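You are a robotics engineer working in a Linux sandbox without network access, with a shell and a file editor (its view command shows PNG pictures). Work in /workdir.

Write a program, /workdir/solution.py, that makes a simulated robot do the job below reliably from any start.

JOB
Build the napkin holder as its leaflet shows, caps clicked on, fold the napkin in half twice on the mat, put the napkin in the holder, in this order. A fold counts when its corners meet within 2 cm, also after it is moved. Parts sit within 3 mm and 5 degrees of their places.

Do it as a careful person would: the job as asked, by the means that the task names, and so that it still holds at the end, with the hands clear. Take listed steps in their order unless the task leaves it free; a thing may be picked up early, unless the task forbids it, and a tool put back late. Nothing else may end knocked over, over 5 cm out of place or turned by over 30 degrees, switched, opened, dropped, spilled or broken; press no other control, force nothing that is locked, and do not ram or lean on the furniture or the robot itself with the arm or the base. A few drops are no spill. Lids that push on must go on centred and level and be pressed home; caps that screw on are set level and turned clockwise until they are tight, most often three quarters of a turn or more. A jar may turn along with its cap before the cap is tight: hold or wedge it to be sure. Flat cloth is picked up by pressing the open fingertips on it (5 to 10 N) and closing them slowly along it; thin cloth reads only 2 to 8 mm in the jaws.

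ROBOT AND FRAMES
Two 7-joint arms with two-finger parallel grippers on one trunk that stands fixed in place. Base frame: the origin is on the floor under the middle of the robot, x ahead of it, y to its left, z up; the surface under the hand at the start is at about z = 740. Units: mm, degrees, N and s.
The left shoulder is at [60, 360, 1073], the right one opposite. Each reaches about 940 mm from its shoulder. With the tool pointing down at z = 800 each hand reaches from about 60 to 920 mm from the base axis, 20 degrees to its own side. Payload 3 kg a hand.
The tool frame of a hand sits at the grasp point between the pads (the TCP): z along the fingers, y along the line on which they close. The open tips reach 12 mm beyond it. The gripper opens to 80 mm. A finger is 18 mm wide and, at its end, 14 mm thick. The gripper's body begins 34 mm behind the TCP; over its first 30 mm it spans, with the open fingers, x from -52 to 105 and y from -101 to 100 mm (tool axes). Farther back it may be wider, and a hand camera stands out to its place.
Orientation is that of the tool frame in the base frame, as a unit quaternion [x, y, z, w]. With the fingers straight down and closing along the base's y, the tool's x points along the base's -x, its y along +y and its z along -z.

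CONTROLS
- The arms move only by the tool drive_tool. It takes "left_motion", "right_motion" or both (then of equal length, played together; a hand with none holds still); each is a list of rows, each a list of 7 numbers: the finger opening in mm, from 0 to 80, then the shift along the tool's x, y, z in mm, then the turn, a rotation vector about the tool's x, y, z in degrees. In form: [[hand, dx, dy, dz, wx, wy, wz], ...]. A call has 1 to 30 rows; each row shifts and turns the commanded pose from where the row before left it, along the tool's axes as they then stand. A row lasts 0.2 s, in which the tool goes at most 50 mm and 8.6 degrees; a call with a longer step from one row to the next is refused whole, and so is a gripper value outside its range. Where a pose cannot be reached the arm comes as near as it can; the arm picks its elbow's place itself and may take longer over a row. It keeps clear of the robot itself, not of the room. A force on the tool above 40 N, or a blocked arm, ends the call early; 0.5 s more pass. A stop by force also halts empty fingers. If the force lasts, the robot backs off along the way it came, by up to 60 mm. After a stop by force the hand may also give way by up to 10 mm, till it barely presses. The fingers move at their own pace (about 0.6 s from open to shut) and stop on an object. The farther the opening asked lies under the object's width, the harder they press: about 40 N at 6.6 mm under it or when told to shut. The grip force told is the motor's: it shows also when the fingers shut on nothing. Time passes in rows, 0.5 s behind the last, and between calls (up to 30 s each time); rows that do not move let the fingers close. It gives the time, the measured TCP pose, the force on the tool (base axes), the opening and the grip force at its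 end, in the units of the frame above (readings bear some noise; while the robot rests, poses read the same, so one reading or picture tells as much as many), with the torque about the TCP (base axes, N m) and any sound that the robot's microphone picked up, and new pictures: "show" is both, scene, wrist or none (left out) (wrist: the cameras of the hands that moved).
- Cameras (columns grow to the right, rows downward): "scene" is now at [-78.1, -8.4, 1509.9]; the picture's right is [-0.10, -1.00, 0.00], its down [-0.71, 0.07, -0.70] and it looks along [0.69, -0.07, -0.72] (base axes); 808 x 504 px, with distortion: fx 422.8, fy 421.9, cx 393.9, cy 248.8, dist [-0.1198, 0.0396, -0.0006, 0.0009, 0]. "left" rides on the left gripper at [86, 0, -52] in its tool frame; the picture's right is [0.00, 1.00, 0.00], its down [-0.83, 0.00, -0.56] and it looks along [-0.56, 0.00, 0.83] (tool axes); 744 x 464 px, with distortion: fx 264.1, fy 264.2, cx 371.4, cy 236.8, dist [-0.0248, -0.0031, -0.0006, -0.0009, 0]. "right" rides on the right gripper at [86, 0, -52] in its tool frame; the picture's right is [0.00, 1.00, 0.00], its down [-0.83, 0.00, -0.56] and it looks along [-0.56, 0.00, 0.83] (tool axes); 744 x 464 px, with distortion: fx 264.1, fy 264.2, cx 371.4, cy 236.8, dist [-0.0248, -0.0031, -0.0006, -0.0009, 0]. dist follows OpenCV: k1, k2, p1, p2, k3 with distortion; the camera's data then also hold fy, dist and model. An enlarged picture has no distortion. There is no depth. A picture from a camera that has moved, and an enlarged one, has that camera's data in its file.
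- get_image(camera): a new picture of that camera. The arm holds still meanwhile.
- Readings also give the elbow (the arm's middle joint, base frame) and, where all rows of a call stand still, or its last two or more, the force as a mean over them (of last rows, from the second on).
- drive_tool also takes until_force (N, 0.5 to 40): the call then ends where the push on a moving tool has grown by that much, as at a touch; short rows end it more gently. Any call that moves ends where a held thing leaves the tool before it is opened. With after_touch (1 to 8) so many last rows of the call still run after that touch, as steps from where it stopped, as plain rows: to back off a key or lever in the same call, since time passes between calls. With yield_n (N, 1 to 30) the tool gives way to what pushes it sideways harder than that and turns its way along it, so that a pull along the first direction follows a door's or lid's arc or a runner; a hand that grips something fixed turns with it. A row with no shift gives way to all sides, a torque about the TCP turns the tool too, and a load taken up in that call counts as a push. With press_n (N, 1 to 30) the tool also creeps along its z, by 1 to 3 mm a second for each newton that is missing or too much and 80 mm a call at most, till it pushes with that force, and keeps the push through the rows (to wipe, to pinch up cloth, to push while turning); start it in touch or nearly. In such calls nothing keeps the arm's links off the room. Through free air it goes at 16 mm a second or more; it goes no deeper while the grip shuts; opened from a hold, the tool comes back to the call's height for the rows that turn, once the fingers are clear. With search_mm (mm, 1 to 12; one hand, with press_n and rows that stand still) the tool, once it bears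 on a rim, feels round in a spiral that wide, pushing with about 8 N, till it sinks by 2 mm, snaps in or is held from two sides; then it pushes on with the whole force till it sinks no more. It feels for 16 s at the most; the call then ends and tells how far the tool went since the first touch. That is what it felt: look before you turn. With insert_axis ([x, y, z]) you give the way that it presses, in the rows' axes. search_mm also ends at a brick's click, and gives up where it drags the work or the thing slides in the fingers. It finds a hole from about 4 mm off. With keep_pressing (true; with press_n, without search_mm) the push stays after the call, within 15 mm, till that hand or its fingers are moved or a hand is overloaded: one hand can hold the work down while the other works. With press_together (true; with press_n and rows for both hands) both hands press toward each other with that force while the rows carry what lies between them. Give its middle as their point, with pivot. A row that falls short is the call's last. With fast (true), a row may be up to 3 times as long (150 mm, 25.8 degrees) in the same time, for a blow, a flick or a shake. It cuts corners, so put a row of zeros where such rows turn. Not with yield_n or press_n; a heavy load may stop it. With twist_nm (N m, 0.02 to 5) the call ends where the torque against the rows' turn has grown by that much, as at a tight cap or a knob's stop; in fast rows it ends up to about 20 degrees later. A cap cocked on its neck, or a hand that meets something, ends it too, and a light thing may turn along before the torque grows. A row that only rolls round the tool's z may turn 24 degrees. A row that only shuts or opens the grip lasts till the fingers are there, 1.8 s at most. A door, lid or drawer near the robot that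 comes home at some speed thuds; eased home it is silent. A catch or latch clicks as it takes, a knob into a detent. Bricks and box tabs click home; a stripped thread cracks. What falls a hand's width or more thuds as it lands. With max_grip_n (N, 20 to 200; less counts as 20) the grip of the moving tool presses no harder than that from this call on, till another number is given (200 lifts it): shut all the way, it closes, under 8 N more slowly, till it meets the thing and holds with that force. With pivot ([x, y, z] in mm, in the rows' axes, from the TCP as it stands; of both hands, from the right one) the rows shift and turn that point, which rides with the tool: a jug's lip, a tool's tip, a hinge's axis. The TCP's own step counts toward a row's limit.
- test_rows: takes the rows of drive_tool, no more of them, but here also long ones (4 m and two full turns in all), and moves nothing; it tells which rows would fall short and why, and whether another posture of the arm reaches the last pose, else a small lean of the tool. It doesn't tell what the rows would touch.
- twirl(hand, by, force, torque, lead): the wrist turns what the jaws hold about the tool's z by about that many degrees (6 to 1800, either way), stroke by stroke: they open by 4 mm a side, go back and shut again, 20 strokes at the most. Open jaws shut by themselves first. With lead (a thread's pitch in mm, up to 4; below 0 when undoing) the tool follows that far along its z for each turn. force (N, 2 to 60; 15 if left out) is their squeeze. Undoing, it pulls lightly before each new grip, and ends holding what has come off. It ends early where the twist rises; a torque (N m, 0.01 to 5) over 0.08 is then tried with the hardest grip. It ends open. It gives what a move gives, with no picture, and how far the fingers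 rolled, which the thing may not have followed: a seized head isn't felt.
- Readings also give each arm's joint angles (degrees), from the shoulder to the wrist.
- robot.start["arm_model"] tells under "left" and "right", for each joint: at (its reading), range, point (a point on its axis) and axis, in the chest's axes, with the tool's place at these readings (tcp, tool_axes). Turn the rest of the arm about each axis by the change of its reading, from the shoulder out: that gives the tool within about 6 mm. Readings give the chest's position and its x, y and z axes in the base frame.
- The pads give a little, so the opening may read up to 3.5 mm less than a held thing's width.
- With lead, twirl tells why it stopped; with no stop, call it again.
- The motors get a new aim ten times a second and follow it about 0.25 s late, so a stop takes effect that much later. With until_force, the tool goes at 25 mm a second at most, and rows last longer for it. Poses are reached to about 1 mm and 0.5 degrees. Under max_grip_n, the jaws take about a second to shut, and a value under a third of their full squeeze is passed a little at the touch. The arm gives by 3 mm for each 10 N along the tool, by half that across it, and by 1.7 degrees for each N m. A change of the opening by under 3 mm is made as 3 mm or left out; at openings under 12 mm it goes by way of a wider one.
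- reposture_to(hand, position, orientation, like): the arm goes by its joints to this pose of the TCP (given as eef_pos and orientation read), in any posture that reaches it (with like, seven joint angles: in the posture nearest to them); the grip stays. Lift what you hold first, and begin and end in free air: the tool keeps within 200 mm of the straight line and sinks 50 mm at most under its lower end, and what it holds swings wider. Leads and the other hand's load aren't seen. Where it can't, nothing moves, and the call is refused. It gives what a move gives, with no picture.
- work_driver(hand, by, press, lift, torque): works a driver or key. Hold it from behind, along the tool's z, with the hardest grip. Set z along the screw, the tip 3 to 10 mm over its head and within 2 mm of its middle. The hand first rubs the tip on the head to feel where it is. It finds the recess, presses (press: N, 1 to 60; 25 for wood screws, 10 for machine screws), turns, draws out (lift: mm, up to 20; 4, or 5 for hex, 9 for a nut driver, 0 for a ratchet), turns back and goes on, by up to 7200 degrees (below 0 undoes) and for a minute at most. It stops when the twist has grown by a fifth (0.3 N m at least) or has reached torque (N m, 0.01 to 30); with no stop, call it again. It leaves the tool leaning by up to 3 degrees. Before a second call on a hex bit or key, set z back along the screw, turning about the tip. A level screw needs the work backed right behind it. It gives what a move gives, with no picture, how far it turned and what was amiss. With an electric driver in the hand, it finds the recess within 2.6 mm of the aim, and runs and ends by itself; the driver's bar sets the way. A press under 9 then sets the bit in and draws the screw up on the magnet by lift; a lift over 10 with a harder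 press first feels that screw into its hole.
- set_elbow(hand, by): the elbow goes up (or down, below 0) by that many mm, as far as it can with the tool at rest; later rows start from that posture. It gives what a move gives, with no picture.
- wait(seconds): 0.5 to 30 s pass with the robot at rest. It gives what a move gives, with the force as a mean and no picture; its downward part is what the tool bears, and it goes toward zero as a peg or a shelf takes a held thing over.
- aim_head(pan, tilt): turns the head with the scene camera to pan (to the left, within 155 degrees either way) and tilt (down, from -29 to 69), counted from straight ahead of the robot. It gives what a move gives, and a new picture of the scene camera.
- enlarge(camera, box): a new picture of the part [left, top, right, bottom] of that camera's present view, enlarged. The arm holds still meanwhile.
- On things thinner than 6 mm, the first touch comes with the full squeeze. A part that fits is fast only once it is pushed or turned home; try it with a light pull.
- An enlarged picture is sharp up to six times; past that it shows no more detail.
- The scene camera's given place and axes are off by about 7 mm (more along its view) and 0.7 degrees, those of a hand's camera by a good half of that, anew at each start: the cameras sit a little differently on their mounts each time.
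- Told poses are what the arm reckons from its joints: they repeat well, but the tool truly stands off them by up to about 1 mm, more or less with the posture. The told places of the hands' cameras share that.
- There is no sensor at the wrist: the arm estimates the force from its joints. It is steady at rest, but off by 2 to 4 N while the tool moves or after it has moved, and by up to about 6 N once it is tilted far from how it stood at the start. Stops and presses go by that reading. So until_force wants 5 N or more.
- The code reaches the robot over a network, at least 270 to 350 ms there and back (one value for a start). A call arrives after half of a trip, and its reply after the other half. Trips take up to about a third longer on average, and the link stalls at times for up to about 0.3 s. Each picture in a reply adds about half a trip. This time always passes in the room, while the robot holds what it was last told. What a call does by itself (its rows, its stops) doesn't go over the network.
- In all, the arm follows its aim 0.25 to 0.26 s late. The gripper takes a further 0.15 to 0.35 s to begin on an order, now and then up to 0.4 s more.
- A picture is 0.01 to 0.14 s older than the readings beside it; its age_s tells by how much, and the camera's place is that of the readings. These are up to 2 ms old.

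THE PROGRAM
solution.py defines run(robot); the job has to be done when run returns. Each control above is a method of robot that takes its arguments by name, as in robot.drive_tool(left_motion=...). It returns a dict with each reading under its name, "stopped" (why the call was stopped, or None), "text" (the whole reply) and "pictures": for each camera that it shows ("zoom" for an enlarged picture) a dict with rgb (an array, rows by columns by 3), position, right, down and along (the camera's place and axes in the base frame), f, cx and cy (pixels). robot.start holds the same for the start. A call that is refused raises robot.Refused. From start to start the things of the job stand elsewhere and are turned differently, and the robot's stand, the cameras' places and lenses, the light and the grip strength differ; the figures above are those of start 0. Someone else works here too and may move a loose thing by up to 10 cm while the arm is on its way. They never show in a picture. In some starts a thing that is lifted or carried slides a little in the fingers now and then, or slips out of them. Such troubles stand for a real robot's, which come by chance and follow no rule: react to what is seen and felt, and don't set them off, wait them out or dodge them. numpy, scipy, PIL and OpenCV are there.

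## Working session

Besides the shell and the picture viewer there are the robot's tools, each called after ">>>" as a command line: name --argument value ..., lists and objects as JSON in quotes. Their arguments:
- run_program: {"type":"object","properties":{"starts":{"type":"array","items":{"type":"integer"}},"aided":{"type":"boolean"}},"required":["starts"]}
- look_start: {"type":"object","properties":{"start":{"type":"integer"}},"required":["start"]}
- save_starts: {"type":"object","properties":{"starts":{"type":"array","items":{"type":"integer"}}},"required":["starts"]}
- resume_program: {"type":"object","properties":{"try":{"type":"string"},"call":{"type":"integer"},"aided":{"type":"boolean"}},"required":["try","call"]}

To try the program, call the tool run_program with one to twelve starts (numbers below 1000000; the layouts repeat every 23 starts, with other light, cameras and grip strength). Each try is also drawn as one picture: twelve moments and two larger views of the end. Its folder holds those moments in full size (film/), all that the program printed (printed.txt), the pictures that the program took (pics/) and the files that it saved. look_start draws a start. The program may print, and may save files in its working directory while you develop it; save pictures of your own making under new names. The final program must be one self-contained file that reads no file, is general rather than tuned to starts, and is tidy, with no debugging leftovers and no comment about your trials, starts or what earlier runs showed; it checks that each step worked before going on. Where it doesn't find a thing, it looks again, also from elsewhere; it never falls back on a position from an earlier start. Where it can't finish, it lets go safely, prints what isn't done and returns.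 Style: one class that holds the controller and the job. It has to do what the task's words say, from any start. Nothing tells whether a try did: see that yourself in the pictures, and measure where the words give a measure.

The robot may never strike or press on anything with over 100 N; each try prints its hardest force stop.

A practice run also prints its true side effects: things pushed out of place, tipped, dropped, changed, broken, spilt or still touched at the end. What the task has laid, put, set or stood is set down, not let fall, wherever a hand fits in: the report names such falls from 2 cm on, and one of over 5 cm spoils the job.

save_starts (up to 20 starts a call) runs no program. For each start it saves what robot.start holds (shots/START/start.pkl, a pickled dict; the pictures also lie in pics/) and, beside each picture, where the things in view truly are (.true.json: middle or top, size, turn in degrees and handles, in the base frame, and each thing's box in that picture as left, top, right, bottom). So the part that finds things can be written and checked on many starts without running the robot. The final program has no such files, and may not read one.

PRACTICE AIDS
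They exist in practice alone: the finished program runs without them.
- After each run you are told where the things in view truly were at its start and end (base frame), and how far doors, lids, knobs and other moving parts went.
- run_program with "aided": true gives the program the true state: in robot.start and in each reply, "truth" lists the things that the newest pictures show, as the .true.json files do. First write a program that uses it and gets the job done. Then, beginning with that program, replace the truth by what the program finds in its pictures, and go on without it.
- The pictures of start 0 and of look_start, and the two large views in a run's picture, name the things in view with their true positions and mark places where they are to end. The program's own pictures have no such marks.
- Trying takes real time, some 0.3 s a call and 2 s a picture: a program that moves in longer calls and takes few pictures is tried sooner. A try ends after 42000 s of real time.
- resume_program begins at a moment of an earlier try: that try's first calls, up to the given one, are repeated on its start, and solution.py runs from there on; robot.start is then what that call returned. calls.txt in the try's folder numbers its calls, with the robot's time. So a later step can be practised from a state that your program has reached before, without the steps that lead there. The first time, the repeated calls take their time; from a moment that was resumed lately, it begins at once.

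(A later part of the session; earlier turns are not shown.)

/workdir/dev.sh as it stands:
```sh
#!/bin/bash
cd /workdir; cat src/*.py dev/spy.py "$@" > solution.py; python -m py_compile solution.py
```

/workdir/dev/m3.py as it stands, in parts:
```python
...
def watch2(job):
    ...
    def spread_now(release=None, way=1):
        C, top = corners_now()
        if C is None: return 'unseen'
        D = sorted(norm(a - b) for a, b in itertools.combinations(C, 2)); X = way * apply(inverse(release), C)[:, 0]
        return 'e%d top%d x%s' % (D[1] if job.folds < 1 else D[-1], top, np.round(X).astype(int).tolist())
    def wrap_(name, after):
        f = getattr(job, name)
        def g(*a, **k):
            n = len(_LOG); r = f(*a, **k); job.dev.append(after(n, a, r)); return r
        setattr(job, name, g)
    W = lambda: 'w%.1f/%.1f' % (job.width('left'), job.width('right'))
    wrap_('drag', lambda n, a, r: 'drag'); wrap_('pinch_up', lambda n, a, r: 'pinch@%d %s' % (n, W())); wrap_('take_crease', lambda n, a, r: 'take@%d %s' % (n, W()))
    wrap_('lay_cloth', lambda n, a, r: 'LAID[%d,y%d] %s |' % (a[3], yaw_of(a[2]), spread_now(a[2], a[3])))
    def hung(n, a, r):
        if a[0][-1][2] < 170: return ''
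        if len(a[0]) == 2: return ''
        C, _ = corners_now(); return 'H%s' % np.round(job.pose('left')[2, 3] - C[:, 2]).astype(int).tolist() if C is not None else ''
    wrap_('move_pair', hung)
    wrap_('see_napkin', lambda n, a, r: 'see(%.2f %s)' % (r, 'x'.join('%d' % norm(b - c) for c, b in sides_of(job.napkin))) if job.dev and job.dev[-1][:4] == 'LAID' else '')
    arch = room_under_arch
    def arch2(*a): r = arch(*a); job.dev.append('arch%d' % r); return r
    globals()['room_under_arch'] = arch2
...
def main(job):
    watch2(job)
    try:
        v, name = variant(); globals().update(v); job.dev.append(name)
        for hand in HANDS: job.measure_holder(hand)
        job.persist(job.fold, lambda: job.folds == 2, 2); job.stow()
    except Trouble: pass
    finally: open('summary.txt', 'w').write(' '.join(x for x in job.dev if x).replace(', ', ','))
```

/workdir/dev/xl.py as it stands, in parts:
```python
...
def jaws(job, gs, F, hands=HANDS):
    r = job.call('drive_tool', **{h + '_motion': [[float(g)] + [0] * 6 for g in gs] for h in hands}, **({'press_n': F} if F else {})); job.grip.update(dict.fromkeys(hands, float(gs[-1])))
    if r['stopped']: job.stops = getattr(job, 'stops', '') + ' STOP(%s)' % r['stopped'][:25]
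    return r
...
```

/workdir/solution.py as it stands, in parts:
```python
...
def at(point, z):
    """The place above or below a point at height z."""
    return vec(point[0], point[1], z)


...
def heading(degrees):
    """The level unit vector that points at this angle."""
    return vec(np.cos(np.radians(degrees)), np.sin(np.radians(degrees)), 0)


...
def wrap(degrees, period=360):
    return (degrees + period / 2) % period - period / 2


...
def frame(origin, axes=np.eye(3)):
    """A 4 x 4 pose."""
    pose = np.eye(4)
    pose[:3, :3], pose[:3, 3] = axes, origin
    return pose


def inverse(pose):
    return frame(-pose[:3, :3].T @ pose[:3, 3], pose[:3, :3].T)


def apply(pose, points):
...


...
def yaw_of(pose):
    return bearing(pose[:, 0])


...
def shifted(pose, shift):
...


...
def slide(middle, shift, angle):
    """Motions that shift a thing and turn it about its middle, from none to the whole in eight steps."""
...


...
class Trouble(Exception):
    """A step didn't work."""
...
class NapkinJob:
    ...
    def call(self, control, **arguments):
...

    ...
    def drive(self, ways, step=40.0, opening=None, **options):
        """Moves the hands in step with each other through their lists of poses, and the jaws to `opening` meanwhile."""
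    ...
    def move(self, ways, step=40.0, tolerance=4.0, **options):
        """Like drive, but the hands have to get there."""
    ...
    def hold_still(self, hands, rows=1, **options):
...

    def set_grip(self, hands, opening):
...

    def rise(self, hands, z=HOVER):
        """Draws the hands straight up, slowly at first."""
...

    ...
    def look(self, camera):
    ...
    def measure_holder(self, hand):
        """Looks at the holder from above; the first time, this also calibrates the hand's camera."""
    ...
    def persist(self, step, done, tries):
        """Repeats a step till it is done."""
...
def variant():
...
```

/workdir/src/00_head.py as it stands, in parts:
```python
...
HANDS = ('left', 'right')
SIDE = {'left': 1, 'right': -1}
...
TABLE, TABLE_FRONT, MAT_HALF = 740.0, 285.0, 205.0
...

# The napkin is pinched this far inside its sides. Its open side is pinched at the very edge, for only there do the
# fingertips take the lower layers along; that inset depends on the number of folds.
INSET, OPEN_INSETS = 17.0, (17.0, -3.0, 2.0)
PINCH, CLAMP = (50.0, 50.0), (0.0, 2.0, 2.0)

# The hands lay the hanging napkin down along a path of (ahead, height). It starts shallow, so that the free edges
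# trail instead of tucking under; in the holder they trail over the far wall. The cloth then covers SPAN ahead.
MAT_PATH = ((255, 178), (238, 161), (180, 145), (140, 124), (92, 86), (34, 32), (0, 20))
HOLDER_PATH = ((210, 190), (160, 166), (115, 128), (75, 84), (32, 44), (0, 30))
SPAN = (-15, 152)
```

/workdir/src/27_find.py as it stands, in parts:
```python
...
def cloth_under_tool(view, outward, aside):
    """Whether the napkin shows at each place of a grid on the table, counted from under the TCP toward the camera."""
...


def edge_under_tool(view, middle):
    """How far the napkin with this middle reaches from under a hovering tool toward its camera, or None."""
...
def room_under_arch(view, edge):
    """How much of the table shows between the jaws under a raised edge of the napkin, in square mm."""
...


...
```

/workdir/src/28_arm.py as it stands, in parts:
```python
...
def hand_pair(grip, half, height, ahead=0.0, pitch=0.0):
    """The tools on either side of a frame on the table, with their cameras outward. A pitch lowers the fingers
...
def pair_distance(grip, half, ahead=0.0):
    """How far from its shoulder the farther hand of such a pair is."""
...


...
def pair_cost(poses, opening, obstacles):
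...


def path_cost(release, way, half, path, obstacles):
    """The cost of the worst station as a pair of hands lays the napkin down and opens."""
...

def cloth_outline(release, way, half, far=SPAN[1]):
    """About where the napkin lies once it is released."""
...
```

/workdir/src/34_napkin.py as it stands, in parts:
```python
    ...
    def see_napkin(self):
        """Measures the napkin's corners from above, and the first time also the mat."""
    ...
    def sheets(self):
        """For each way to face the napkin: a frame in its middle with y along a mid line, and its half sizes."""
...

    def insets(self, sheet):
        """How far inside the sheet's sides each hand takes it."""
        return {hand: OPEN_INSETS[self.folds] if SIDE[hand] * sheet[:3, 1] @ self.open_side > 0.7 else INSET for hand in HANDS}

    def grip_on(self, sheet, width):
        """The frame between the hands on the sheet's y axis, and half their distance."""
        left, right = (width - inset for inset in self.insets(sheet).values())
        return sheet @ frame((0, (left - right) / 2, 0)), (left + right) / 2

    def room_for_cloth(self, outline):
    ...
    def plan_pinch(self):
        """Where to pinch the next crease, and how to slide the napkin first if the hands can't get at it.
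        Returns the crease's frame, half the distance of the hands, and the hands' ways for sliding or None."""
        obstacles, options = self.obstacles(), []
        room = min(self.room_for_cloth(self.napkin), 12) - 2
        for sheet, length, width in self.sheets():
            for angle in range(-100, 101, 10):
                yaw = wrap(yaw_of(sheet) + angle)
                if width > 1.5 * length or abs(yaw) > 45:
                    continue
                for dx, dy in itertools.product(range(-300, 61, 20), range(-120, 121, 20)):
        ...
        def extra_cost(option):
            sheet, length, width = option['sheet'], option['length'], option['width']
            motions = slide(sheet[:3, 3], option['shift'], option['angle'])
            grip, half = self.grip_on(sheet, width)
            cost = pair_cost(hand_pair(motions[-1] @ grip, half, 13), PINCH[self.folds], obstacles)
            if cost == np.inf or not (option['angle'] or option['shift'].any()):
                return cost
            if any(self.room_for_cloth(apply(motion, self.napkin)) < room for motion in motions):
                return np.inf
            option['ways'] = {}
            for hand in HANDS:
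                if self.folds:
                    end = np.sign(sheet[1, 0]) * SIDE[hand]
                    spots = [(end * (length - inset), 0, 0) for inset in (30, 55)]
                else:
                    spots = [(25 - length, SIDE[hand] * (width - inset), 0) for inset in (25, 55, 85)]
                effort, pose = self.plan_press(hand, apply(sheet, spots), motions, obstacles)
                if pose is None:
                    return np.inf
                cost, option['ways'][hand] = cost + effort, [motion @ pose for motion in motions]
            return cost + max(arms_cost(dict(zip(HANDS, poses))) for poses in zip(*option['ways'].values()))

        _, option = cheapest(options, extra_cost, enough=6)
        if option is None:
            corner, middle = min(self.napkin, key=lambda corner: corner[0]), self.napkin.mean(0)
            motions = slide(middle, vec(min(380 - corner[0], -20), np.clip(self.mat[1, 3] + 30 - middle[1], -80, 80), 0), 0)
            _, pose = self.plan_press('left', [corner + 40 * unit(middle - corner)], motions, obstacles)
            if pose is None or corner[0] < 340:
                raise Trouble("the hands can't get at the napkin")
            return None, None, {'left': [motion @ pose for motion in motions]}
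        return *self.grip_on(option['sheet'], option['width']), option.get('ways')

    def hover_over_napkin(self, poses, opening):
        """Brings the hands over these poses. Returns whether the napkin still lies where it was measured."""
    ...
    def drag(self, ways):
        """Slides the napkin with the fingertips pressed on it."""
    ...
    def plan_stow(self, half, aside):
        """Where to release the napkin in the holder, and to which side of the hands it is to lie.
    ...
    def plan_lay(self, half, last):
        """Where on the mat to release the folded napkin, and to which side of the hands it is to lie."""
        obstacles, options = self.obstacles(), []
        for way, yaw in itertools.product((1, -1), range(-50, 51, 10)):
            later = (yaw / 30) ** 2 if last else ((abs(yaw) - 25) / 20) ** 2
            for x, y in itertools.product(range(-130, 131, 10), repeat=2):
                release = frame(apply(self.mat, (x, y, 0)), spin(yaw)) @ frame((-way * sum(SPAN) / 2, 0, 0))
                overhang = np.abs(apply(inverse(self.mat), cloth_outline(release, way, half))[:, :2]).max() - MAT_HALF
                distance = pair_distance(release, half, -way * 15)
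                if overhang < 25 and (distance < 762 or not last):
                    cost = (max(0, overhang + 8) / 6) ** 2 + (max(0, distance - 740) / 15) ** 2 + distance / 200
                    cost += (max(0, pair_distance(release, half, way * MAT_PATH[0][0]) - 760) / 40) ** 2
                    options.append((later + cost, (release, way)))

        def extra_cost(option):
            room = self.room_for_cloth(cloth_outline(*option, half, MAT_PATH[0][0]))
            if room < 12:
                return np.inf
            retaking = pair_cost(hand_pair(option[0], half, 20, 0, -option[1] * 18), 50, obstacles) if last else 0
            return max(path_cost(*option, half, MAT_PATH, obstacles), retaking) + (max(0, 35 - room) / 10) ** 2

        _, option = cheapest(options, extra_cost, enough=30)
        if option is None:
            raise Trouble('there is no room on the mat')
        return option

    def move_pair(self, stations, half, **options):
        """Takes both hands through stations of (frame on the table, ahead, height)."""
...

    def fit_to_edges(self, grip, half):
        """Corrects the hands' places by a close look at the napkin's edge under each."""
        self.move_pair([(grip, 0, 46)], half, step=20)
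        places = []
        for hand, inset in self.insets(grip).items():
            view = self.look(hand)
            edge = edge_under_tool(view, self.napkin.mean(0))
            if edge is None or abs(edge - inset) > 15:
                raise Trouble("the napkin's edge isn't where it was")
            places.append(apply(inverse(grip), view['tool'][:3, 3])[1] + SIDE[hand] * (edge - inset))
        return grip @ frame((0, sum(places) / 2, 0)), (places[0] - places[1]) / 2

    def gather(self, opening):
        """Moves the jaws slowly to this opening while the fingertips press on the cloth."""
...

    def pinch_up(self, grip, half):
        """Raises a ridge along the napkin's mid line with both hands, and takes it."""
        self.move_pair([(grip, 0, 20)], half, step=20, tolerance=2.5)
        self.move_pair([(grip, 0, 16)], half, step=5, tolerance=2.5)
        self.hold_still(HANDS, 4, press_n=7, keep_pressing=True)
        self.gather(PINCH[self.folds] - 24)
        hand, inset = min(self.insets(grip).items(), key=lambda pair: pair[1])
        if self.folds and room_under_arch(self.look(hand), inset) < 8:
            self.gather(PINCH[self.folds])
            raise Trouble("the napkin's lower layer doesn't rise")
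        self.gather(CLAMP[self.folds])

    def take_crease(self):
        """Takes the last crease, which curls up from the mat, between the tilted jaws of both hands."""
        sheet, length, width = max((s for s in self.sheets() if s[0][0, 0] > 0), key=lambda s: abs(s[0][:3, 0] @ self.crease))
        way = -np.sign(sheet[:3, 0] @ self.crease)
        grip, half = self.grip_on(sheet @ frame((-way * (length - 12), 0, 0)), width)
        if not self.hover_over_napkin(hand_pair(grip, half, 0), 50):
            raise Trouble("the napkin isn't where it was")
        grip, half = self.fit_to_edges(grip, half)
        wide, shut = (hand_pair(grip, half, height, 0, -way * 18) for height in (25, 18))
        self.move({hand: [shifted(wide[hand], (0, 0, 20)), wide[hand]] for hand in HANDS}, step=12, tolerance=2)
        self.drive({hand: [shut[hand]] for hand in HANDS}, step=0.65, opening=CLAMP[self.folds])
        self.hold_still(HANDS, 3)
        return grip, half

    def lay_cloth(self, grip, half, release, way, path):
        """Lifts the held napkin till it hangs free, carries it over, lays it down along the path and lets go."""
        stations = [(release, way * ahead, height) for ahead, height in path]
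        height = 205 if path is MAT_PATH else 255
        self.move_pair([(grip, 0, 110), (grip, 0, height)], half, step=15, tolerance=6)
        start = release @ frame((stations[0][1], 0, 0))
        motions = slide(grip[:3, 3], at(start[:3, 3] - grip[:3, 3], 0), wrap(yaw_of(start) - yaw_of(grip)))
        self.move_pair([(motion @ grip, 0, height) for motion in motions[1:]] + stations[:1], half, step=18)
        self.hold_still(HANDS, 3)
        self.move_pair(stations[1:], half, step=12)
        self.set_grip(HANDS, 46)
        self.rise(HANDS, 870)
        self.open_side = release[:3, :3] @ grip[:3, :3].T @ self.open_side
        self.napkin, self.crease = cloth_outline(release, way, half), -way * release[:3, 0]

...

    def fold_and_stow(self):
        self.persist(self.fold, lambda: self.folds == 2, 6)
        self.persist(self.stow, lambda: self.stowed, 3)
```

```bash
cd /workdir && cat src/27_find.py src/28_arm.py
```

```text
# ---------------------------------------------------------------- finding things

def bar_kernel(length, width, yaw, step, offset=(0, 0), radius=None):
    """A filter that averages over a turned rectangle of a plan."""
    cells = np.arange(-round((radius or length * 0.75) / step), round((radius or length * 0.75) / step) + 1) * step
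    local = np.stack(np.broadcast_arrays(cells[:, None], cells[None]), -1) @ spin(yaw)[:2, :2] - offset
    weight = np.clip((vec(length, width) / 2 - np.abs(local)) / step + 0.5, 0, 1).prod(-1)
    return np.float32(weight / weight.sum())


def smooth(image, kernel):
    return cv2.filter2D(np.float32(image), -1, kernel, borderType=cv2.BORDER_CONSTANT)


def find_square(places, within, around, side, yaws, least):
    """The pose of the square on a plan that gathers most of one score within it and of another around it."""
    step, best = norm(places[1, 0] - places[0, 0]), (least, None)
    for yaw in yaws:
        inner, outer = (bar_kernel(size, size, yaw, step, radius=0.85 * side) for size in (side, side + 40))
        ring = np.maximum(outer - inner * outer.max() / inner.max(), 0)
        score = smooth(within, inner) + smooth(around, ring / ring.sum())
        index = np.unravel_index(score.argmax(), score.shape)
        best = max(best, (score[index], frame(at(places[index], TABLE), spin(yaw))), key=lambda pair: pair[0])
    return best[1]


def find_holder(view):
    """The wooden square of the holder's base, roughly, or None."""
    places, tint, seen = plan(view, TABLE + FLOOR, (600, -100), (330, 620), 5)
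    wood, ground = has_colour(tint, 'wood') & seen, has_colour(tint, 'table', 'mat') & seen
    return find_square(places, wood * 1.0 - ground, ground * 0.5 - wood, 2 * BASE_HALF, range(-45, 45, 3), 0.35)


def find_mat(view):
    """The mat, which the napkin may cover in part, or None."""
    places, tint, seen = plan(view, TABLE, (700, 200), (380, 560), 4)
    mat, table = has_colour(tint, 'mat') & seen, has_colour(tint, 'table') & seen
    return find_square(places, mat * 2.0 - table, table * 0.5 - mat, 2 * MAT_HALF, range(-6, 7, 2), 0.4)


def napkin_plan(view, middle, half):
    """The places of a plan of the view, which of them the napkin covers, and which of them are seen."""
    places, tint, seen = plan(view, TABLE + 2, middle, half, 1.5)
    labels, count = ndimage.label(ndimage.binary_opening(has_colour(tint, 'white', 'check', 'blue') & seen, iterations=3))
    checks = np.bincount(labels[has_colour(tint, 'check')], minlength=count + 2)[1:]
    return places, ndimage.binary_fill_holes(labels == 1 + checks.argmax()) & (checks.max() > 200), seen


def sides_of(corners):
    return zip(corners, np.roll(corners, -1, 0))


def find_napkin(view, middle, half):
    """The four corners of the napkin's outline, counterclockwise, and the share of its rim that lies on
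    straight sides between them. None if the view doesn't show all four sides."""
    places, cloth, seen = napkin_plan(view, middle, half)
    rim = places[cloth & ~ndimage.binary_erosion(cloth) & ndimage.binary_erosion(seen, iterations=6)]
    if len(rim) < 100:
        return None
    corners = np.c_[cv2.boxPoints(cv2.minAreaRect(np.float32(rim[:, :2]))), np.full(4, TABLE)]
    for tolerance in (25, 12, 6, 4):
        lines, straight = [], np.zeros(len(rim), bool)
        for a, b in sides_of(corners):
            along, aside, _ = apply(inverse(frame(a, spin(bearing(b - a)))), rim).T
            straight |= np.abs(aside) < tolerance
            near = rim[(np.abs(aside) < tolerance) & (along > tolerance) & (along < norm(b - a) - tolerance)]
            if len(near) < 15:
                return None
            dx, dy, x, y = cv2.fitLine(np.float32(near[:, :2]), cv2.DIST_L1, 0, 0.01, 0.01).ravel()
            lines.append(np.cross((x, y, 1), (dx, dy, 0)))
        meetings = np.cross(np.roll(lines, 1, 0), lines)
        corners[:, :2] = meetings[:, :2] / meetings[:, 2:]
    return corners, straight.mean()


def napkin_lies_at(view, corners):
    """Whether each side of the napkin that this view shows is where these corners put it."""
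    places, cloth, seen = napkin_plan(view, corners.mean(0)[:2], 260)
    depths = np.array([(places - a) @ heading(bearing(b - a) + 90) for a, b in sides_of(corners)])
    depth = depths.min(0)
    band = seen & (np.abs(depth) > 7) & (np.abs(depth) < 19) & (norm(places[..., :2] - view['tool'][:2, 3]) < 200)
    sides = [band & (depths.argmin(0) == side) for side in range(4)]
    return all(np.mean(cloth[side] == (depth[side] > 0)) > 0.72 for side in sides if side.sum() > 500)


def cloth_under_tool(view, outward, aside):
    """Whether the napkin shows at each place of a grid on the table, counted from under the TCP toward the camera."""
    under = frame(at(view['tool'][:3, 3], TABLE + 1.5), spin(yaw_of(view['tool'])))
    places = apply(under, np.stack(np.broadcast_arrays(outward[:, None], aside[None], 0), -1))
    return has_colour(sample(view['tint'], project(view, places)), 'white', 'check', 'blue')


def edge_under_tool(view, middle):
    """How far the napkin with this middle reaches from under a hovering tool toward its camera, or None."""
    outward, aside = np.arange(45, -22, -0.5), (middle - view['tool'][:3, 3]) @ heading(yaw_of(view['tool']) + 90)
    cloth = cloth_under_tool(view, outward, np.arange(-24, 25, 3) + np.clip(aside / 2, -36, 36))
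    agreement = np.cumsum(1 - 2 * cloth, axis=0) + cloth.sum(0)
    clear = (agreement.max(0) > 0.85 * len(outward)) & cloth[-4] & ~cloth[4]
    return np.median(outward[agreement.argmax(0)][clear]) - 0.25 if clear.mean() > 0.5 else None


def room_under_arch(view, edge):
    """How much of the table shows between the jaws under a raised edge of the napkin, in square mm."""
    return (~cloth_under_tool(view, np.arange(edge - 14, edge - 3, 0.5), np.arange(-10, 10, 0.5))).sum() / 4


def grain_runs_along_x(view, holder):
    cells = np.arange(-80.0, 81, 2)
    floor = apply(holder, np.stack(np.broadcast_arrays(cells[:, None], cells[None], FLOOR), -1))
    shade = cv2.GaussianBlur(sample(view['tint'], project(view, floor))[..., 2], (0, 0), 1.5)
    return np.abs(np.diff(shade.mean(0))).mean() > np.abs(np.diff(shade.mean(1))).mean()


def find_panels(view, colour, middle, half):
    """Rough poses of the panels of one colour that stand in the rack: long, thin, bright strips."""
    step = 1.5
    places, tint, seen = plan(view, TABLE + RACK_FLOOR + PANEL_HIGH, middle, half, step)
    light = np.exp(tint[..., 2] - np.median(tint[..., 2][seen])) if seen.any() else seen * 0.0
    image = np.float32(np.where(has_colour(tint, colour), light, 0.4 * np.minimum(light, 1.2)) * seen)
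    size = max(image.shape)
    best, best_yaw = np.zeros(image.shape, np.float32), np.zeros(image.shape)
    for yaw in np.arange(-90, 90, 1.5):
        to_turned = cv2.getRotationMatrix2D((image.shape[1] / 2, image.shape[0] / 2), -yaw, 1)
        to_turned[:, 2] += (size - vec(*image.shape[::-1])) / 2
        turned = cv2.blur(cv2.warpAffine(image, to_turned, (size, size)), (3, 1))
        ridge = np.clip(turned - np.maximum(np.roll(turned, 5, 1), np.roll(turned, -5, 1)), -0.2, 0.5)
        quarter = cv2.blur(ridge, (1, 33))
        score = cv2.blur(ridge, (1, 137)) / 2 + np.min([np.roll(quarter, k, 0) for k in (-50, -17, 17, 50)], 0) / 2
        score = cv2.warpAffine(score, to_turned, image.shape[::-1], flags=cv2.INTER_LINEAR | cv2.WARP_INVERSE_MAP)
        best_yaw[score > best] = yaw
        best = np.maximum(best, score)
    found = []
    for index in peaks(best, 0.16, 4):
        pose = frame(at(places[index], TABLE + RACK_FLOOR), spin(best_yaw[index]))
        if all(np.any(np.abs(apply(inverse(other), pose[:3, 3])[:2]) > (150, 22)) for other in found):
            found.append(pose)
    return found


def find_caps(view, middle, half):
    """Rough places of round white things of a cap's size on the table."""
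    step = 1.5
    places, tint, seen = plan(view, TABLE + CAP_HIGH / 2, middle, half, step)
    white = has_colour(tint, 'white', 'check') & seen
    cells = np.arange(-16, 17) * step
    radius = np.hypot(cells[:, None], cells[None])
    core, ring = np.float32(radius < 9), np.float32((radius > 16) & (radius < 22))
    score = smooth(white, core / core.sum()) - smooth(white | ~seen, ring / ring.sum())
    score = cv2.GaussianBlur(score, (0, 0), 1.5)
    return [frame(at(places[index], TABLE)) for index in peaks(score, 0.4, 18 / step)]


def find_leaflet(view, beyond):
    """The foot of what stands behind the work, as a frame with x pointing away from the robot, or None."""
    step = 2
    places, tint, seen = plan(view, TABLE, (beyond[0] + 170, beyond[1]), (170, 200), step)
    standing = ndimage.minimum_filter1d(~has_colour(tint, 'table', 'mat') & seen, 25, axis=0, origin=-12)
    first = standing.argmax(0)
    columns = np.flatnonzero(standing.any(0) & has_colour(tint[first - 4, np.arange(len(first))], 'table') & (first > 4))
    feet = places[first[columns], columns]
    if len(feet) < 30:
        return None
    feet = feet[np.abs(feet[:, 0] - np.median(feet[:, 0])) < 6]
    if len(feet) < 20:
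        return None
    slope = np.clip(np.polyfit(feet[:, 1], feet[:, 0], 1)[0], -0.05, 0.05)
    return frame(feet.mean(0), spin(-np.degrees(slope)))


def panel_colour(view, pose):
    """Whether the top of the panel at this pose is blue or white; None if neither."""
    strip = apply(pose, [[(x, 0, PANEL_HIGH) for x in np.linspace(-95, 95, 40)]])
    pixels = project(view, strip)
    seen = inside(view, pixels, 2) & (sample(view['covered'], pixels) < 0.5)
    tint = sample(view['tint'], pixels)[seen]
    return next((name for name in ('blue', 'white') if len(tint) > 8 and has_colour(tint, name).mean() > 0.6), None)


def stands_out_white(view, pose):
    """How much whiter it is within a cap's outline than just around it."""
    rim = project(view, apply(pose, cap_outline(apply(inverse(pose), view['camera'][:3, 3]))[0]))
    rings = rim.mean(0) + (rim - rim.mean(0)) * vec(0.3, 0.7, 1.3, 1.5)[:, None, None]
    white = has_colour(sample(view['tint'], rings), 'white', 'check')
    return white[:2].mean() - white[2:].mean() if inside(view, rim).all() else 0.0


# ---------------------------------------------------------------- the arms

def shoulder(hand):
    return vec(60, 360 * SIDE[hand], 1073)


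def stretch(hand, pose):
    """The distance from the shoulder to the wrist joint with the tool at this pose."""
    fingers = pose[:3, 2]
    back = shoulder(hand) - pose[:3, 3] + 207 * fingers
    return norm(back - 88 * unit(back - (back @ fingers) * fingers))


def twist(hand, pose):
    """How far the wrist's last joint is from the middle of its range at this pose."""
    return wrap(SIDE[hand] * (yaw_and_lean(pose)[0] - bearing(pose[:3, 3] - shoulder(hand))) + 45)


def strain(hand, pose):
    """A cost that grows as the arm nears its limits."""
    length, turned = stretch(hand, pose), abs(twist(hand, pose))
    if length > MOST_STRETCH or turned > MOST_TWIST:
        return np.inf
    return (max(0, length - 660) / 12) ** 2 + (max(0, turned - 100) / 20) ** 2 + length / 500


def within_reach(hand, pose):
    """The pose, drawn in toward the shoulder as far as needed."""
    while stretch(hand, pose) > MOST_STRETCH - 15:
        pose = shifted(pose, 5 * unit(at(shoulder(hand) - pose[:3, 3], 0)))
    return pose


def leaning(hand, point, yaw):
    """The tool at this point and yaw, leaning no more than the arm needs to reach it."""
    toward = bearing(point - shoulder(hand))
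    return next((pose for pose in (tool(point, yaw, lean, toward) for lean in range(30))
                 if stretch(hand, pose) < MOST_STRETCH - 8), tool(point, yaw, 30, toward))


def way_point(hand, pose):
    """A pose as seven numbers that can be blended: position, yaw within the wrist's range, lean."""
    yaw = bearing(pose[:3, 3] - shoulder(hand)) + SIDE[hand] * (twist(hand, pose) - 45)
    return np.r_[pose[:3, 3], yaw, yaw_and_lean(pose)[1]]


def motion_rows(points, openings):
    """The rows of drive_tool that lead through these way points."""
    poses = [frame(p[:3], turn(p[4:]) @ spin(p[3]) @ DOWN) for p in points]
    steps = [inverse(a) @ b for a, b in zip(poses, poses[1:])]
    return [np.r_[opening, step[:3, 3], rotvec_of(step[:3, :3])].tolist() for opening, step in zip(openings, steps)]


def misfit(one, other):
    """Distance and angle between two poses."""
    step = inverse(one) @ other
    return norm(step[:3, 3]), norm(rotvec_of(step[:3, :3]))


def surface_points(boxes):
    points = [np.zeros((0, 3))]
    for middle, half in boxes:
        axes = [np.linspace(-h, h, 2 + int(h / 4)) for h in half]
        grid = np.stack(np.meshgrid(*axes), -1).reshape(-1, 3)
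        points.append(apply(middle, grid[(np.abs(grid) > half - 1e-6).any(1)]))
    return np.concatenate(points)


@functools.lru_cache(maxsize=None)
def room_around_hand(opening):
    """The distance to the hand on a 4 mm grid in the tool's frame, and where that grid begins."""
    grid = np.stack(np.mgrid[-80:133:4, -128:129:4, -260:41:4], -1)
    return distance_to_boxes(hand_boxes(opening), grid.reshape(-1, 3)).reshape(grid.shape[:3]), grid[0, 0, 0]


def crowding(pose, opening, obstacles):
    """A cost that grows as the hand at this pose nears the obstacles."""
    distances, origin = room_around_hand(opening)
    room = ndimage.map_coordinates(distances, ((apply(inverse(pose), obstacles) - origin) / 4).T, order=1, cval=99).min(initial=99)
    return np.inf if room < 2 else (max(0, 14 - room) / 3) ** 2


def cheapest(options, extra_cost, enough=12):
    """Of (cost, option) pairs, the one that costs least with its extra cost. That is only worked out
    where it can matter, and only till there are enough workable options."""
    best = (np.inf, None)
    for cost, option in sorted(options, key=lambda pair: pair[0]):
        if cost >= best[0] or not enough:
            break
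        cost += extra_cost(option)
        enough -= cost < np.inf
        best = min(best, (cost, option), key=lambda pair: pair[0])
    return best


def hand_pair(grip, half, height, ahead=0.0, pitch=0.0):
    """The tools on either side of a frame on the table, with their cameras outward. A pitch lowers the fingers
    that are ahead; a tool that has to lean stands higher."""
    poses = {}
    for hand in HANDS:
        pose = leaning(hand, apply(grip, (ahead, SIDE[hand] * half, height)), yaw_of(grip) - 90 * SIDE[hand])
        lift = 0.4 * norm(yaw_and_lean(pose)[1]) * (height < 50)
        poses[hand] = frame(pose[:3, 3] + (0, 0, lift), turn(pitch * grip[:3, 1]) @ pose[:3, :3])
    return poses


def pair_distance(grip, half, ahead=0.0):
    """How far from its shoulder the farther hand of such a pair is."""
    return max(norm((apply(grip, (ahead, SIDE[hand] * half, 0)) - shoulder(hand))[:2]) for hand in HANDS)


def arms_cost(poses):
    """A cost that grows as the wrists and forearms, taken as discs seen from above, near each other."""
    along, inward, radii = vec((0, 0, 50), (-88, 0, 55), (-88, 85, 45), (-200, 70, 40), (-300, 0, 60)).T
    discs = []
    for hand, pose in poses.items():
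        flange = at(pose[:3, 3] - 207 * pose[:3, 2], 0)
        forearm = frame(flange, spin(bearing(flange - shoulder(hand)) - SIDE[hand] * 20))
        discs.append(apply(forearm, np.c_[along, -SIDE[hand] * inward, 0 * along]))
    room = (norm(discs[0][:, None] - discs[1]) - radii[:, None] - radii).min()
    return np.inf if room < 0 else (max(0, 30 - room) / 8) ** 2


def pair_cost(poses, opening, obstacles):
    return arms_cost(poses) + sum(crowding(pose, opening, obstacles) + strain(hand, pose) / 10 + (norm(yaw_and_lean(pose)[1]) / 12) ** 2
                                  for hand, pose in poses.items())


def path_cost(release, way, half, path, obstacles):
    """The cost of the worst station as a pair of hands lays the napkin down and opens."""
    return max(pair_cost(hand_pair(release, half, height, way * ahead), 4 if ahead else 46, obstacles) for ahead, height in path)


def cloth_outline(release, way, half, far=SPAN[1]):
    """About where the napkin lies once it is released."""
    corners = ((SPAN[0], -1), (far, -1), (far, 1), (SPAN[0], 1))
    return apply(release, [(way * ahead, way * side * (half + INSET), 0) for ahead, side in corners])
```

```bash
cd /workdir && cat src/32_build.py && tail -12 dev/results.txt | cut -c1-200 && cat tools/summ.sh
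```

```text
    # ------------------------------------------------------------ building the holder

    def plan_panel(self, colour, sides):
        """The hand, panel, grasp and seat that leave the most room."""
        options = []
        for panel in (pose for name, pose in self.loose_panels if name == colour):
            obstacles = self.obstacles(but=panel)
            for hand, lean in itertools.product(HANDS, (0, 12, -12)):
                grasp = tool((-19, 0, 32), 0, lean)

                def cost(pose):
                    effort = strain(hand, pose @ grasp)
                    return effort + crowding(pose @ grasp, 16, obstacles) / 10 if effort < np.inf else effort
                ends = [frame((0, 0, 0), spin(yaw)) for yaw in (0, 180)]
                source = min((panel @ end for end in ends), key=cost)
                side, seat = min(((side, slot_frame(side) @ end) for side in sides for end in ends),
                                 key=lambda pair: cost(self.holder @ pair[1]))
                total = cost(source) + cost(self.holder @ seat) + abs(lean) / 2
                options.append((total, hand, source, grasp, side, seat))
        total, *best = min(options, key=lambda option: option[0])
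        if total == np.inf:
            raise Trouble(f'no {colour} panel can be brought to its slot')
        return best

    def slot_in(self, hand, held, locate_held, seat):
        """Rolls the panel so that one bottom edge leads, slides that edge into both slots, rights the panel and
        lowers it. The loose holder gives way to the panel and so lines up with it."""
        inward = np.sign(apply(inverse(self.holder @ seat), shoulder(hand))[1])
        edge = frame((0, inward * PANEL_THICK / 2, 0))

        def entering(along, aside, depth, roll):
            lead = frame((along, inward * aside, POST_TOP - FLOOR - depth), turn((-inward * roll, 0, 0)))
            return seat @ lead @ inverse(edge)

        above = entering(0, 0.8, -9, 15)
        held, holder = self.line_up(hand, held, panel_box, locate_held, above)
        self.settle(hand, holder @ above @ inverse(held), 0.7)
        stages = [(0, 0.8, -2, 15), (0, 0.8, 2.2, 15), (3, 0.8, 2.6, 15), (3, 0.8, 2.6, 15), (-3, 0.8, 3, 15), (-3, 0.8, 3, 15),
                  (-1.5, 3, 3.6, 15), (-1.5, 5, 4.2, 15), (-1.5, 5, 4.5, 10), (-1.5, 4.5, 7, 4), (-1.5, 4.5, 12, 0)]
        self.move({hand: [holder @ entering(*stage) @ inverse(held) for stage in stages]}, step=1.5, tolerance=10)
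        home = (holder @ seat @ inverse(held))[2, 3]
        self.drive({hand: [raised(self.pose(hand), home - 1.5)]}, step=4, until_force=10)
        if self.pose(hand)[2, 3] > home + 2:
            raise Misfit("the panel doesn't go into its slots")

    def regrip_panel(self, hand, grasp, seat):
        """Stands the held panel on the holder's floor, which levels it, and takes it anew."""
        yaw = yaw_of(self.holder @ seat)
        yaw = min((yaw - 25, yaw + 25), key=lambda y: strain(hand, frame(at(self.holder[:3, 3], TABLE), spin(y)) @ grasp))
        panel = self.set_down(hand, inverse(grasp), yaw, 11)
        self.loosen(hand, 14)
        self.move({hand: [panel @ grasp]}, step=3)
        view = self.look(hand)
        panel, support = track(dict(view, covered=view['body']), panel_outline(whole=True), panel, (10, 2, 0.5, 1))
        if support > 0.8:
            self.move({hand: [levelled(panel, TABLE + FLOOR) @ grasp]}, step=3, tolerance=1.5)
        held = inverse(self.pose(hand)) @ levelled(panel, TABLE + FLOOR)
        self.take(hand, (3, 8))
        return held

    def fit_panel(self, colour, sides):
        def locate(view, pose):
            pose, support = track(view, panel_outline(), pose, (6, 4, 0.5, 1.5))
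            if support < 0.8 or panel_colour(view, pose) != colour:
                raise Trouble(f"the {colour} panel isn't where it was")
            return levelled(pose, TABLE + RACK_FLOOR)

        def locate_held(view, pose):
            pose, support = track(dict(view, covered=view['body']), panel_outline(whole=True), pose, (1.2, 0.8, 1, 0.4), tilt=0.4)
            if support < 0.8:
                raise Misfit(f'the {colour} panel has shifted in the fingers')
            return pose

        self.find_panel(colour)
        hand, source, grasp, side, seat = self.plan_panel(colour, sides)
        held = self.pick(hand, source, locate, grasp, 18, (3, 8))
        for _ in range(5):
            try:
                self.slot_in(hand, held, locate_held, seat)
                break
            except Misfit:
                held = self.regrip_panel(hand, grasp, seat)
        else:
            self.set_down(hand, held, yaw_of(self.holder @ seat) + 25, 8)
            self.let_go(hand, 20)
            raise Trouble(f"the {colour} panel doesn't go into its slots")
        self.let_go(hand, 20)
        self.seated.add(side)

    def plan_cap(self):
        """The hand, cap, grasp and seat to go on with, chosen so that the other caps find a place too."""
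        corners = sorted(set(range(4)) - self.capped)
        styles = list(itertools.product(HANDS, (0, 12, -12, 22, -22)))

        def best_way(hand, lean, place, obstacles):
            grasp = tool((0, 0, 14.3 + abs(lean) / 9), 0, lean)
            poses = [frame(place, spin(yaw)) for yaw in range(-180, 180, 15)]
            efforts = sorted((strain(hand, pose @ grasp) + abs(twist(hand, pose @ grasp) - 45) / 200, k) for k, pose in enumerate(poses))
            best = (np.inf, poses[0], grasp)
            for effort, k in efforts:
                if effort < best[0]:
                    best = min(best, (effort + crowding(poses[k] @ grasp, 34, obstacles), poses[k], grasp), key=lambda way: way[0])
            return best

        picks, places = {}, {}
        for index, cap in enumerate(self.loose_caps):
            obstacles = self.obstacles(but=cap)
            picks.update({(index, style): best_way(*style, cap[:3, 3], obstacles) for style in styles})
        leaflet = self.obstacles()
        leaflet = leaflet[leaflet[:, 2] > TABLE + PEG_TOP + 1]
        for corner, style in itertools.product(corners, styles):
            places[corner, style] = best_way(*style, (self.holder @ cap_frame(corner))[:3, 3], leaflet)

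        def pairing(index, corner):
            cost, style = min((picks[index, s][0] + places[corner, s][0] + abs(s[1]) / 4, s) for s in styles)
            return min(cost, 1000), index, corner, style
        count = min(len(corners), len(self.loose_caps))
        plans = [[pairing(*pair) for pair in zip(indices, order)] for indices in itertools.combinations(range(len(self.loose_caps)), count)
                 for order in itertools.permutations(corners, count)]
        cost, index, corner, style = min(min(plans, key=lambda steps: sum(step[0] for step in steps)), default=(1000,) * 4)
        if cost >= 1000:
            raise Trouble('no cap can be brought to a post')
        _, source, grasp = picks[index, style]
        return style[0], source, grasp, corner, inverse(self.holder) @ places[corner, style][1]

    def fit_cap(self):
        def locate(view, pose):
            caps = self.caps_in(view, pose[:2, 3], 30)
            if not caps:
                raise Trouble("the cap isn't where it was")
            return frame(min((cap[:3, 3] for cap in caps), key=lambda place: norm(place - pose[:3, 3])), pose[:3, :3])

        def locate_held(view, pose):
            return pose

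        self.see_caps()
        hand, source, grasp, corner, seat = self.plan_cap()
        held = self.pick(hand, source, locate, grasp, 34, (17, 24))
        held[1, 3] = 0
        try:
            clicked = self.set_on_peg(hand, held, locate_held, seat)
        except Misfit:
            self.set_down(hand, held, yaw_of(self.holder @ seat), 6)
            self.let_go(hand, 34)
            raise
        self.let_go(hand, 34)
        self.capped.add(corner)
        if not clicked:
            self.click_on(hand, corner)

    def set_on_peg(self, hand, held, locate_held, seat):
        """Lowers the held cap over the peg with a light push. Returns whether it clicked already."""
        for offset in (0, 1.5, -1.5, 0, 3, -3):
            above = seat @ frame((offset, 0, 13))
            held, holder = self.line_up(hand, held, cap_box, locate_held, above)
            self.settle(hand, holder @ above @ inverse(held), 0.7)
            home = (holder @ seat @ inverse(held))[2, 3]
            reply = self.drive({hand: [raised(self.pose(hand), home - 1.5)]}, step=1.5, until_force=7)
            if self.pose(hand)[2, 3] < home + 3.5:
                return 'snap' in str(reply.get('heard'))
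            self.rise([hand], 850)
        raise Misfit("the cap doesn't go over its peg")

    def click_on(self, hand, corner):
        """Presses on the cap's top with the shut fingertips till it clicks."""
        for force in (28, 33):
            top = apply(self.holder @ cap_frame(corner), (0, 0, CAP_HIGH))
            touching = leaning(hand, top, yaw_and_lean(self.pose(hand))[0]) @ frame((0, 0, -12))
            self.grip[hand] = 0.0
            self.travel({hand: shifted(touching, (0, 0, 30))})
            if self.track_holder(self.look(hand)) is None or norm(apply(self.holder @ cap_frame(corner), (0, 0, CAP_HIGH)) - top) > 4:
                self.measure_holder(hand)
                continue
            push = unit(touching[:3, 2] + (0, 0, -1))
            self.move({hand: [shifted(touching, (0, 0, 8))]}, step=8)
            reply = self.drive({hand: [touching, shifted(touching, push * (0.3 * force + 3))]}, step=1.2, until_force=force)
            self.rise([hand], 850)
            if 'snap' in str(reply.get('heard')):
                return
        raise Trouble("the cap doesn't click on")

    def persist(self, step, done, tries):
        """Repeats a step till it is done."""
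        while not done():
            try:
                step()
            except Trouble as trouble:
                print(f'{trouble}')
                tries -= 1
                if not tries:
                    raise
                self.rise(HANDS, TRAVEL)

    def build(self):
        for colour, sides in (('blue', {1, 3}), ('white', {0, 2})):
            self.persist(lambda: self.fit_panel(colour, sides - self.seated), lambda: sides <= self.seated, 3)
        self.persist(self.fit_cap, lambda: len(self.capped) == 4, 3)
#!/bin/bash
for f in /workdir/runs/$1_*/summary.txt; do echo "$(basename $(dirname $f) | sed 's/.*start//'): $(cat $f)"; done
```

```bash
cd /workdir && python - <<'EOF'
import re
def sub(path, old, new, count=1):
    s = open(path).read(); assert s.count(old) >= 1, (path, old); open(path, 'w').write(s.replace(old, new, count))

sub('src/00_head.py', '''# The napkin is pinched this far inside its sides. Its open side is pinched at the very edge, for only there do the
# fingertips take the lower layers along; that inset depends on the number of folds.
INSET, OPEN_INSETS = 17.0, (17.0, -3.0, 2.0)
PINCH, CLAMP = (50.0, 50.0), (0.0, 2.0, 2.0)
''', '''# The napkin is held this far inside its sides. On the open side of its first fold, the fingertips take the lower
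# layer along only at the very edge; they hold the ridge farther in, and later the last crease.
INSET, AT_EDGE, ON_RIDGE, ON_CREASE = 17.0, -3.0, 12.0, 2.0
''')
sub('src/00_head.py', '''# trail instead of tucking under; in the holder they trail over the far wall. The cloth then covers SPAN ahead.
''', '''# trail instead of tucking under; in the holder they trail over the far wall. The cloth then covers SPAN ahead.
# After the second fold the open fingers sweep back over the crease, which rolls it out.
''')
sub('src/00_head.py', 'SPAN = (-15, 152)', 'SPAN, SWEEP = (-15, 152), (-40, 19)')

sub('src/27_find.py', '''def edge_under_tool(view, middle):
    """How far the napkin with this middle reaches from under a hovering tool toward its camera, or None."""
    outward, aside = np.arange(45, -22, -0.5), (middle - view['tool'][:3, 3]) @ heading(yaw_of(view['tool']) + 90)
    cloth = cloth_under_tool(view, outward, np.arange(-24, 25, 3) + np.clip(aside / 2, -36, 36))
''', '''def edge_under_tool(view, aside):
    """How far the napkin reaches toward the camera from a place this far beside a hovering tool, or None."""
    outward = np.arange(45, -22, -0.5)
    cloth = cloth_under_tool(view, outward, np.arange(-12, 13, 2) + aside)
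''')
sub('src/28_arm.py', '''def path_cost(release, way, half, path, obstacles):
    """The cost of the worst station as a pair of hands lays the napkin down and opens."""
    return max(pair_cost(hand_pair(release, half, height, way * ahead), 4 if ahead else 46, obstacles) for ahead, height in path)
''', '''def path_cost(release, way, half, path, obstacles):
    """The cost of the worst station as a pair of hands lays the napkin down and opens."""
    return max(pair_cost(hand_pair(release, half, height, way * ahead), 4 if ahead > 0 else 46, obstacles) for ahead, height in path)
''')

p = 'src/34_napkin.py'
sub(p, '''    def insets(self, sheet):
        """How far inside the sheet's sides each hand takes it."""
        return {hand: OPEN_INSETS[self.folds] if SIDE[hand] * sheet[:3, 1] @ self.open_side > 0.7 else INSET for hand in HANDS}

    def grip_on(self, sheet, width):
        """The frame between the hands on the sheet's y axis, and half their distance."""
        left, right = (width - inset for inset in self.insets(sheet).values())
        return sheet @ frame((0, (left - right) / 2, 0)), (left + right) / 2
''', '''    def insets(self, sheet, open_inset):
        """How far inside the sheet's sides each hand takes it."""
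        return {hand: open_inset if SIDE[hand] * sheet[:3, 1] @ self.open_side > 0.7 else INSET for hand in HANDS}

    def grip_on(self, sheet, width, open_inset):
        """The frame between the hands on the sheet's y axis, and half their distance."""
        left, right = (width - inset for inset in self.insets(sheet, open_inset).values())
        return sheet @ frame((0, (left - right) / 2, 0)), (left + right) / 2
''')
sub(p, '''            grip, half = self.grip_on(sheet, width)
            cost = pair_cost(hand_pair(motions[-1] @ grip, half, 13), PINCH[self.folds], obstacles)
''', '''            grip, half = self.grip_on(sheet, width, ON_RIDGE)
            cost = pair_cost(hand_pair(motions[-1] @ grip, half, 13), 50, obstacles)
''')
sub(p, "return *self.grip_on(option['sheet'], option['width']), option.get('ways')", "return option['sheet'], option['width'], option.get('ways')")
sub(p, '''        Returns the crease's frame, half the distance of the hands, and the hands' ways for sliding or None."""''',
 '''        Returns the crease's frame, half its length, and the hands' ways for sliding or None."""''')
sub(p, '''            retaking = pair_cost(hand_pair(option[0], half, 20, 0, -option[1] * 18), 50, obstacles) if last else 0
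            return max(path_cost(*option, half, MAT_PATH, obstacles), retaking) + (max(0, 35 - room) / 10) ** 2
''', '''            retaking = pair_cost(hand_pair(option[0], half, 20, -option[1] * 18, -option[1] * 18), 50, obstacles) if last else 0
            return max(path_cost(*option, half, MAT_PATH + (SWEEP,) * last, obstacles), retaking) + (max(0, 35 - room) / 10) ** 2
''')
sub(p, '''                overhang = np.abs(apply(inverse(self.mat), cloth_outline(release, way, half))[:, :2]).max() - MAT_HALF
                distance = pair_distance(release, half, -way * 15)
''', '''                outline = cloth_outline(release, way, half) - 16 * last * way * release[:3, 0]
                overhang = np.abs(apply(inverse(self.mat), outline)[:, :2]).max() - MAT_HALF
                distance = max(pair_distance(release, half, way * ahead) for ahead in (0, SWEEP[0] * last))
''')
sub(p, '''    def fit_to_edges(self, grip, half):
        """Corrects the hands' places by a close look at the napkin's edge under each."""
        self.move_pair([(grip, 0, 46)], half, step=20)
        places = []
        for hand, inset in self.insets(grip).items():
            view = self.look(hand)
            edge = edge_under_tool(view, self.napkin.mean(0))
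            if edge is None or abs(edge - inset) > 15:
                raise Trouble("the napkin's edge isn't where it was")
            places.append(apply(inverse(grip), view['tool'][:3, 3])[1] + SIDE[hand] * (edge - inset))
        return grip @ frame((0, sum(places) / 2, 0)), (places[0] - places[1]) / 2
''', '''    def fit_to_edges(self, grip, half, open_inset, aheads):
        """Corrects the hands' places by a close look at the napkin's edge, at these places ahead of each."""
        self.move_pair([(grip, 0, 46)], half, step=20)
        places = []
        for hand, inset in self.insets(grip, open_inset).items():
            view = self.look(hand)
            edges = [edge_under_tool(view, -SIDE[hand] * ahead) for ahead in aheads]
            if any(edge is None or abs(edge - inset) > 18 for edge in edges):
                raise Trouble("the napkin's edge isn't where it was")
            places.append(apply(inverse(grip), view['tool'][:3, 3])[1] + SIDE[hand] * (min(edges) - inset))
        return grip @ frame((0, sum(places) / 2, 0)), (places[0] - places[1]) / 2
''')
s = open(p).read()
a, b = s.index('    def pinch_up('), s.index('    def fold_and_stow(')
s = s[:a] + '''    def pinch_up(self, grip, half):
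        """Raises a ridge along the napkin's mid line with both hands, and takes it.
        A ridge of two layers is taken anew by its faces, which keeps the layers even."""
        self.move_pair([(grip, 0, 20)], half, step=20, tolerance=2.5)
        self.move_pair([(grip, 0, 16)], half, step=5, tolerance=2.5)
        self.hold_still(HANDS, 4, press_n=7, keep_pressing=True)
        self.gather(26)
        if not self.folds:
            self.gather(0)
            return grip, half
        hand = max(HANDS, key=lambda hand: SIDE[hand] * grip[:3, 1] @ self.open_side)
        if room_under_arch(self.look(hand), AT_EDGE) < 8:
            self.gather(50)
            raise Trouble("the napkin's lower layer doesn't rise")
        self.gather(16)
        self.move_pair([(grip, 0, 24)], half, step=8)
        self.set_grip(HANDS, 30)
        inward = (ON_RIDGE - AT_EDGE) / 2
        grip, half = grip @ frame((0, -SIDE[hand] * inward, 0)), half - inward
        self.move_pair([(grip, 0, 22)], half, step=8)
        self.move_pair([(grip, 0, 18)], half, step=4)
        self.call('drive_tool', **{hand + '_motion': [[opening] + [0] * 6 for opening in (24, 18, 12, 2, 2, 2)] for hand in HANDS})
        self.grip = dict.fromkeys(HANDS, 2.0)
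        return grip, half

    def take_crease(self):
        """Takes the last crease between the tilted jaws of both hands: the fingers behind it roll it up."""
        sheet, length, width = max((s for s in self.sheets() if s[0][0, 0] > 0), key=lambda s: abs(s[0][:3, 0] @ self.crease))
        way = -np.sign(sheet[:3, 0] @ self.crease)
        grip, half = self.grip_on(sheet @ frame((-way * (length - 12), 0, 0)), width, ON_CREASE)
        if not self.hover_over_napkin(hand_pair(grip, half, 0), 50):
            raise Trouble("the napkin isn't where it was")
        grip, half = self.fit_to_edges(grip, half, ON_CREASE, [way * 32])
        wide, shut = (hand_pair(grip, half, height, 0, -way * 18) for height in (25, 18))
        self.move({hand: [shifted(wide[hand], (0, 0, 20)), wide[hand]] for hand in HANDS}, step=12, tolerance=2)
        self.drive({hand: [shut[hand]] for hand in HANDS}, step=0.85, opening=12)
        self.set_grip(HANDS, 2)
        return grip, half

    def lay_cloth(self, grip, half, release, way, path):
        """Lifts the held napkin till it hangs free, carries it over, lays it down along the path and opens the jaws."""
        stations = [(release, way * ahead, height) for ahead, height in path]
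        height = 205 if path is MAT_PATH else 255
        self.move_pair([(grip, 0, 110), (grip, 0, height)], half, step=15, tolerance=6)
        start = release @ frame((stations[0][1], 0, 0))
        motions = slide(grip[:3, 3], at(start[:3, 3] - grip[:3, 3], 0), wrap(yaw_of(start) - yaw_of(grip)))
        self.move_pair([(motion @ grip, 0, height) for motion in motions[1:]] + stations[:1], half, step=18)
        self.hold_still(HANDS, 3)
        self.move_pair(stations[1:], half, step=12)
        self.set_grip(HANDS, 46)
        self.open_side = release[:3, :3] @ grip[:3, :3].T @ self.open_side
        self.napkin, self.crease = cloth_outline(release, way, half), -way * release[:3, 0]

    def fold(self):
        for _ in range(6):
            self.see_napkin()
            sheet, width, ways = self.plan_pinch()
            if ways:
                self.drag(ways)
            elif self.hover_over_napkin(hand_pair(*self.grip_on(sheet, width, AT_EDGE), 0), 50):
                break
        else:
            raise Trouble("the napkin can't be brought within reach")
        release, way = self.plan_lay(self.grip_on(sheet, width, ON_RIDGE)[1], last=self.folds == 1)
        grip, half = self.pinch_up(*self.fit_to_edges(*self.grip_on(sheet, width, AT_EDGE), AT_EDGE, (-27, 27)))
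        self.lay_cloth(grip, half, release, way, MAT_PATH)
        self.folds += 1
        if self.folds == 1:
            self.open_side = -self.crease
        else:
            self.move_pair([(release, way * SWEEP[0], SWEEP[1])], half, step=5)
        self.rise(HANDS, 870)

    def stow(self):
        """Takes the folded napkin by its last crease and lays it into the holder."""
        self.measure_holder('right')
        self.see_napkin()
        grip, half = self.take_crease()
        release, way = self.plan_stow(half, apply(inverse(grip), self.napkin.mean(0))[1])
        self.lay_cloth(grip, half, release, way, HOLDER_PATH)
        self.stowed = True
        self.rise(HANDS, 870)

''' + s[b:]
open(p, 'w').write(s)

p = 'dev/m3.py'
sub(p, '''    wrap_('lay_cloth', lambda n, a, r: 'LAID[%d,y%d] %s |' % (a[3], yaw_of(a[2]), spread_now(a[2], a[3])))
''', '''    last = []
    wrap_('lay_cloth', lambda n, a, r: last.append(a) or '')
    for nm in ('fold', 'stow'): wrap_(nm, lambda n, a, r: 'LAID[%d,y%d] %s |' % (last[-1][3], yaw_of(last[-1][2]), spread_now(last[-1][2], last[-1][3])))
    edge = edge_under_tool
    def edge2(*a): r = edge(*a); job.dev.append('%s' % (None if r is None else round(r))); return r
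    globals()['edge_under_tool'] = edge2
''')
sub(p, "        v, name = variant(); globals().update(v); job.dev.append(name)\n", "")
sub(p, "job.persist(job.fold, lambda: job.folds == 2, 2)", "job.persist(job.fold, lambda: job.folds == 2, 3)")
EOF
./dev.sh dev/m3.py && python - <<'EOF'
import numpy as np, importlib.util
s = importlib.util.spec_from_file_location('s', '/workdir/solution.py'); import os; os.chdir('/tmp'); m = importlib.util.module_from_spec(s); s.loader.exec_module(m)
P = m.hand_pair(m.frame((500,0,740)), 70, 46)
for h in m.HANDS: print(h, 'camera side', P[h][:3,0], 'aside+ dir', m.heading(m.yaw_of(P[h])+90))
EOF
```

```text
left camera side [-0.  1.  0.] aside+ dir [-1.  0.  0.]
right camera side [-0. -1.  0.] aside+ dir [ 1. -0.  0.]
```

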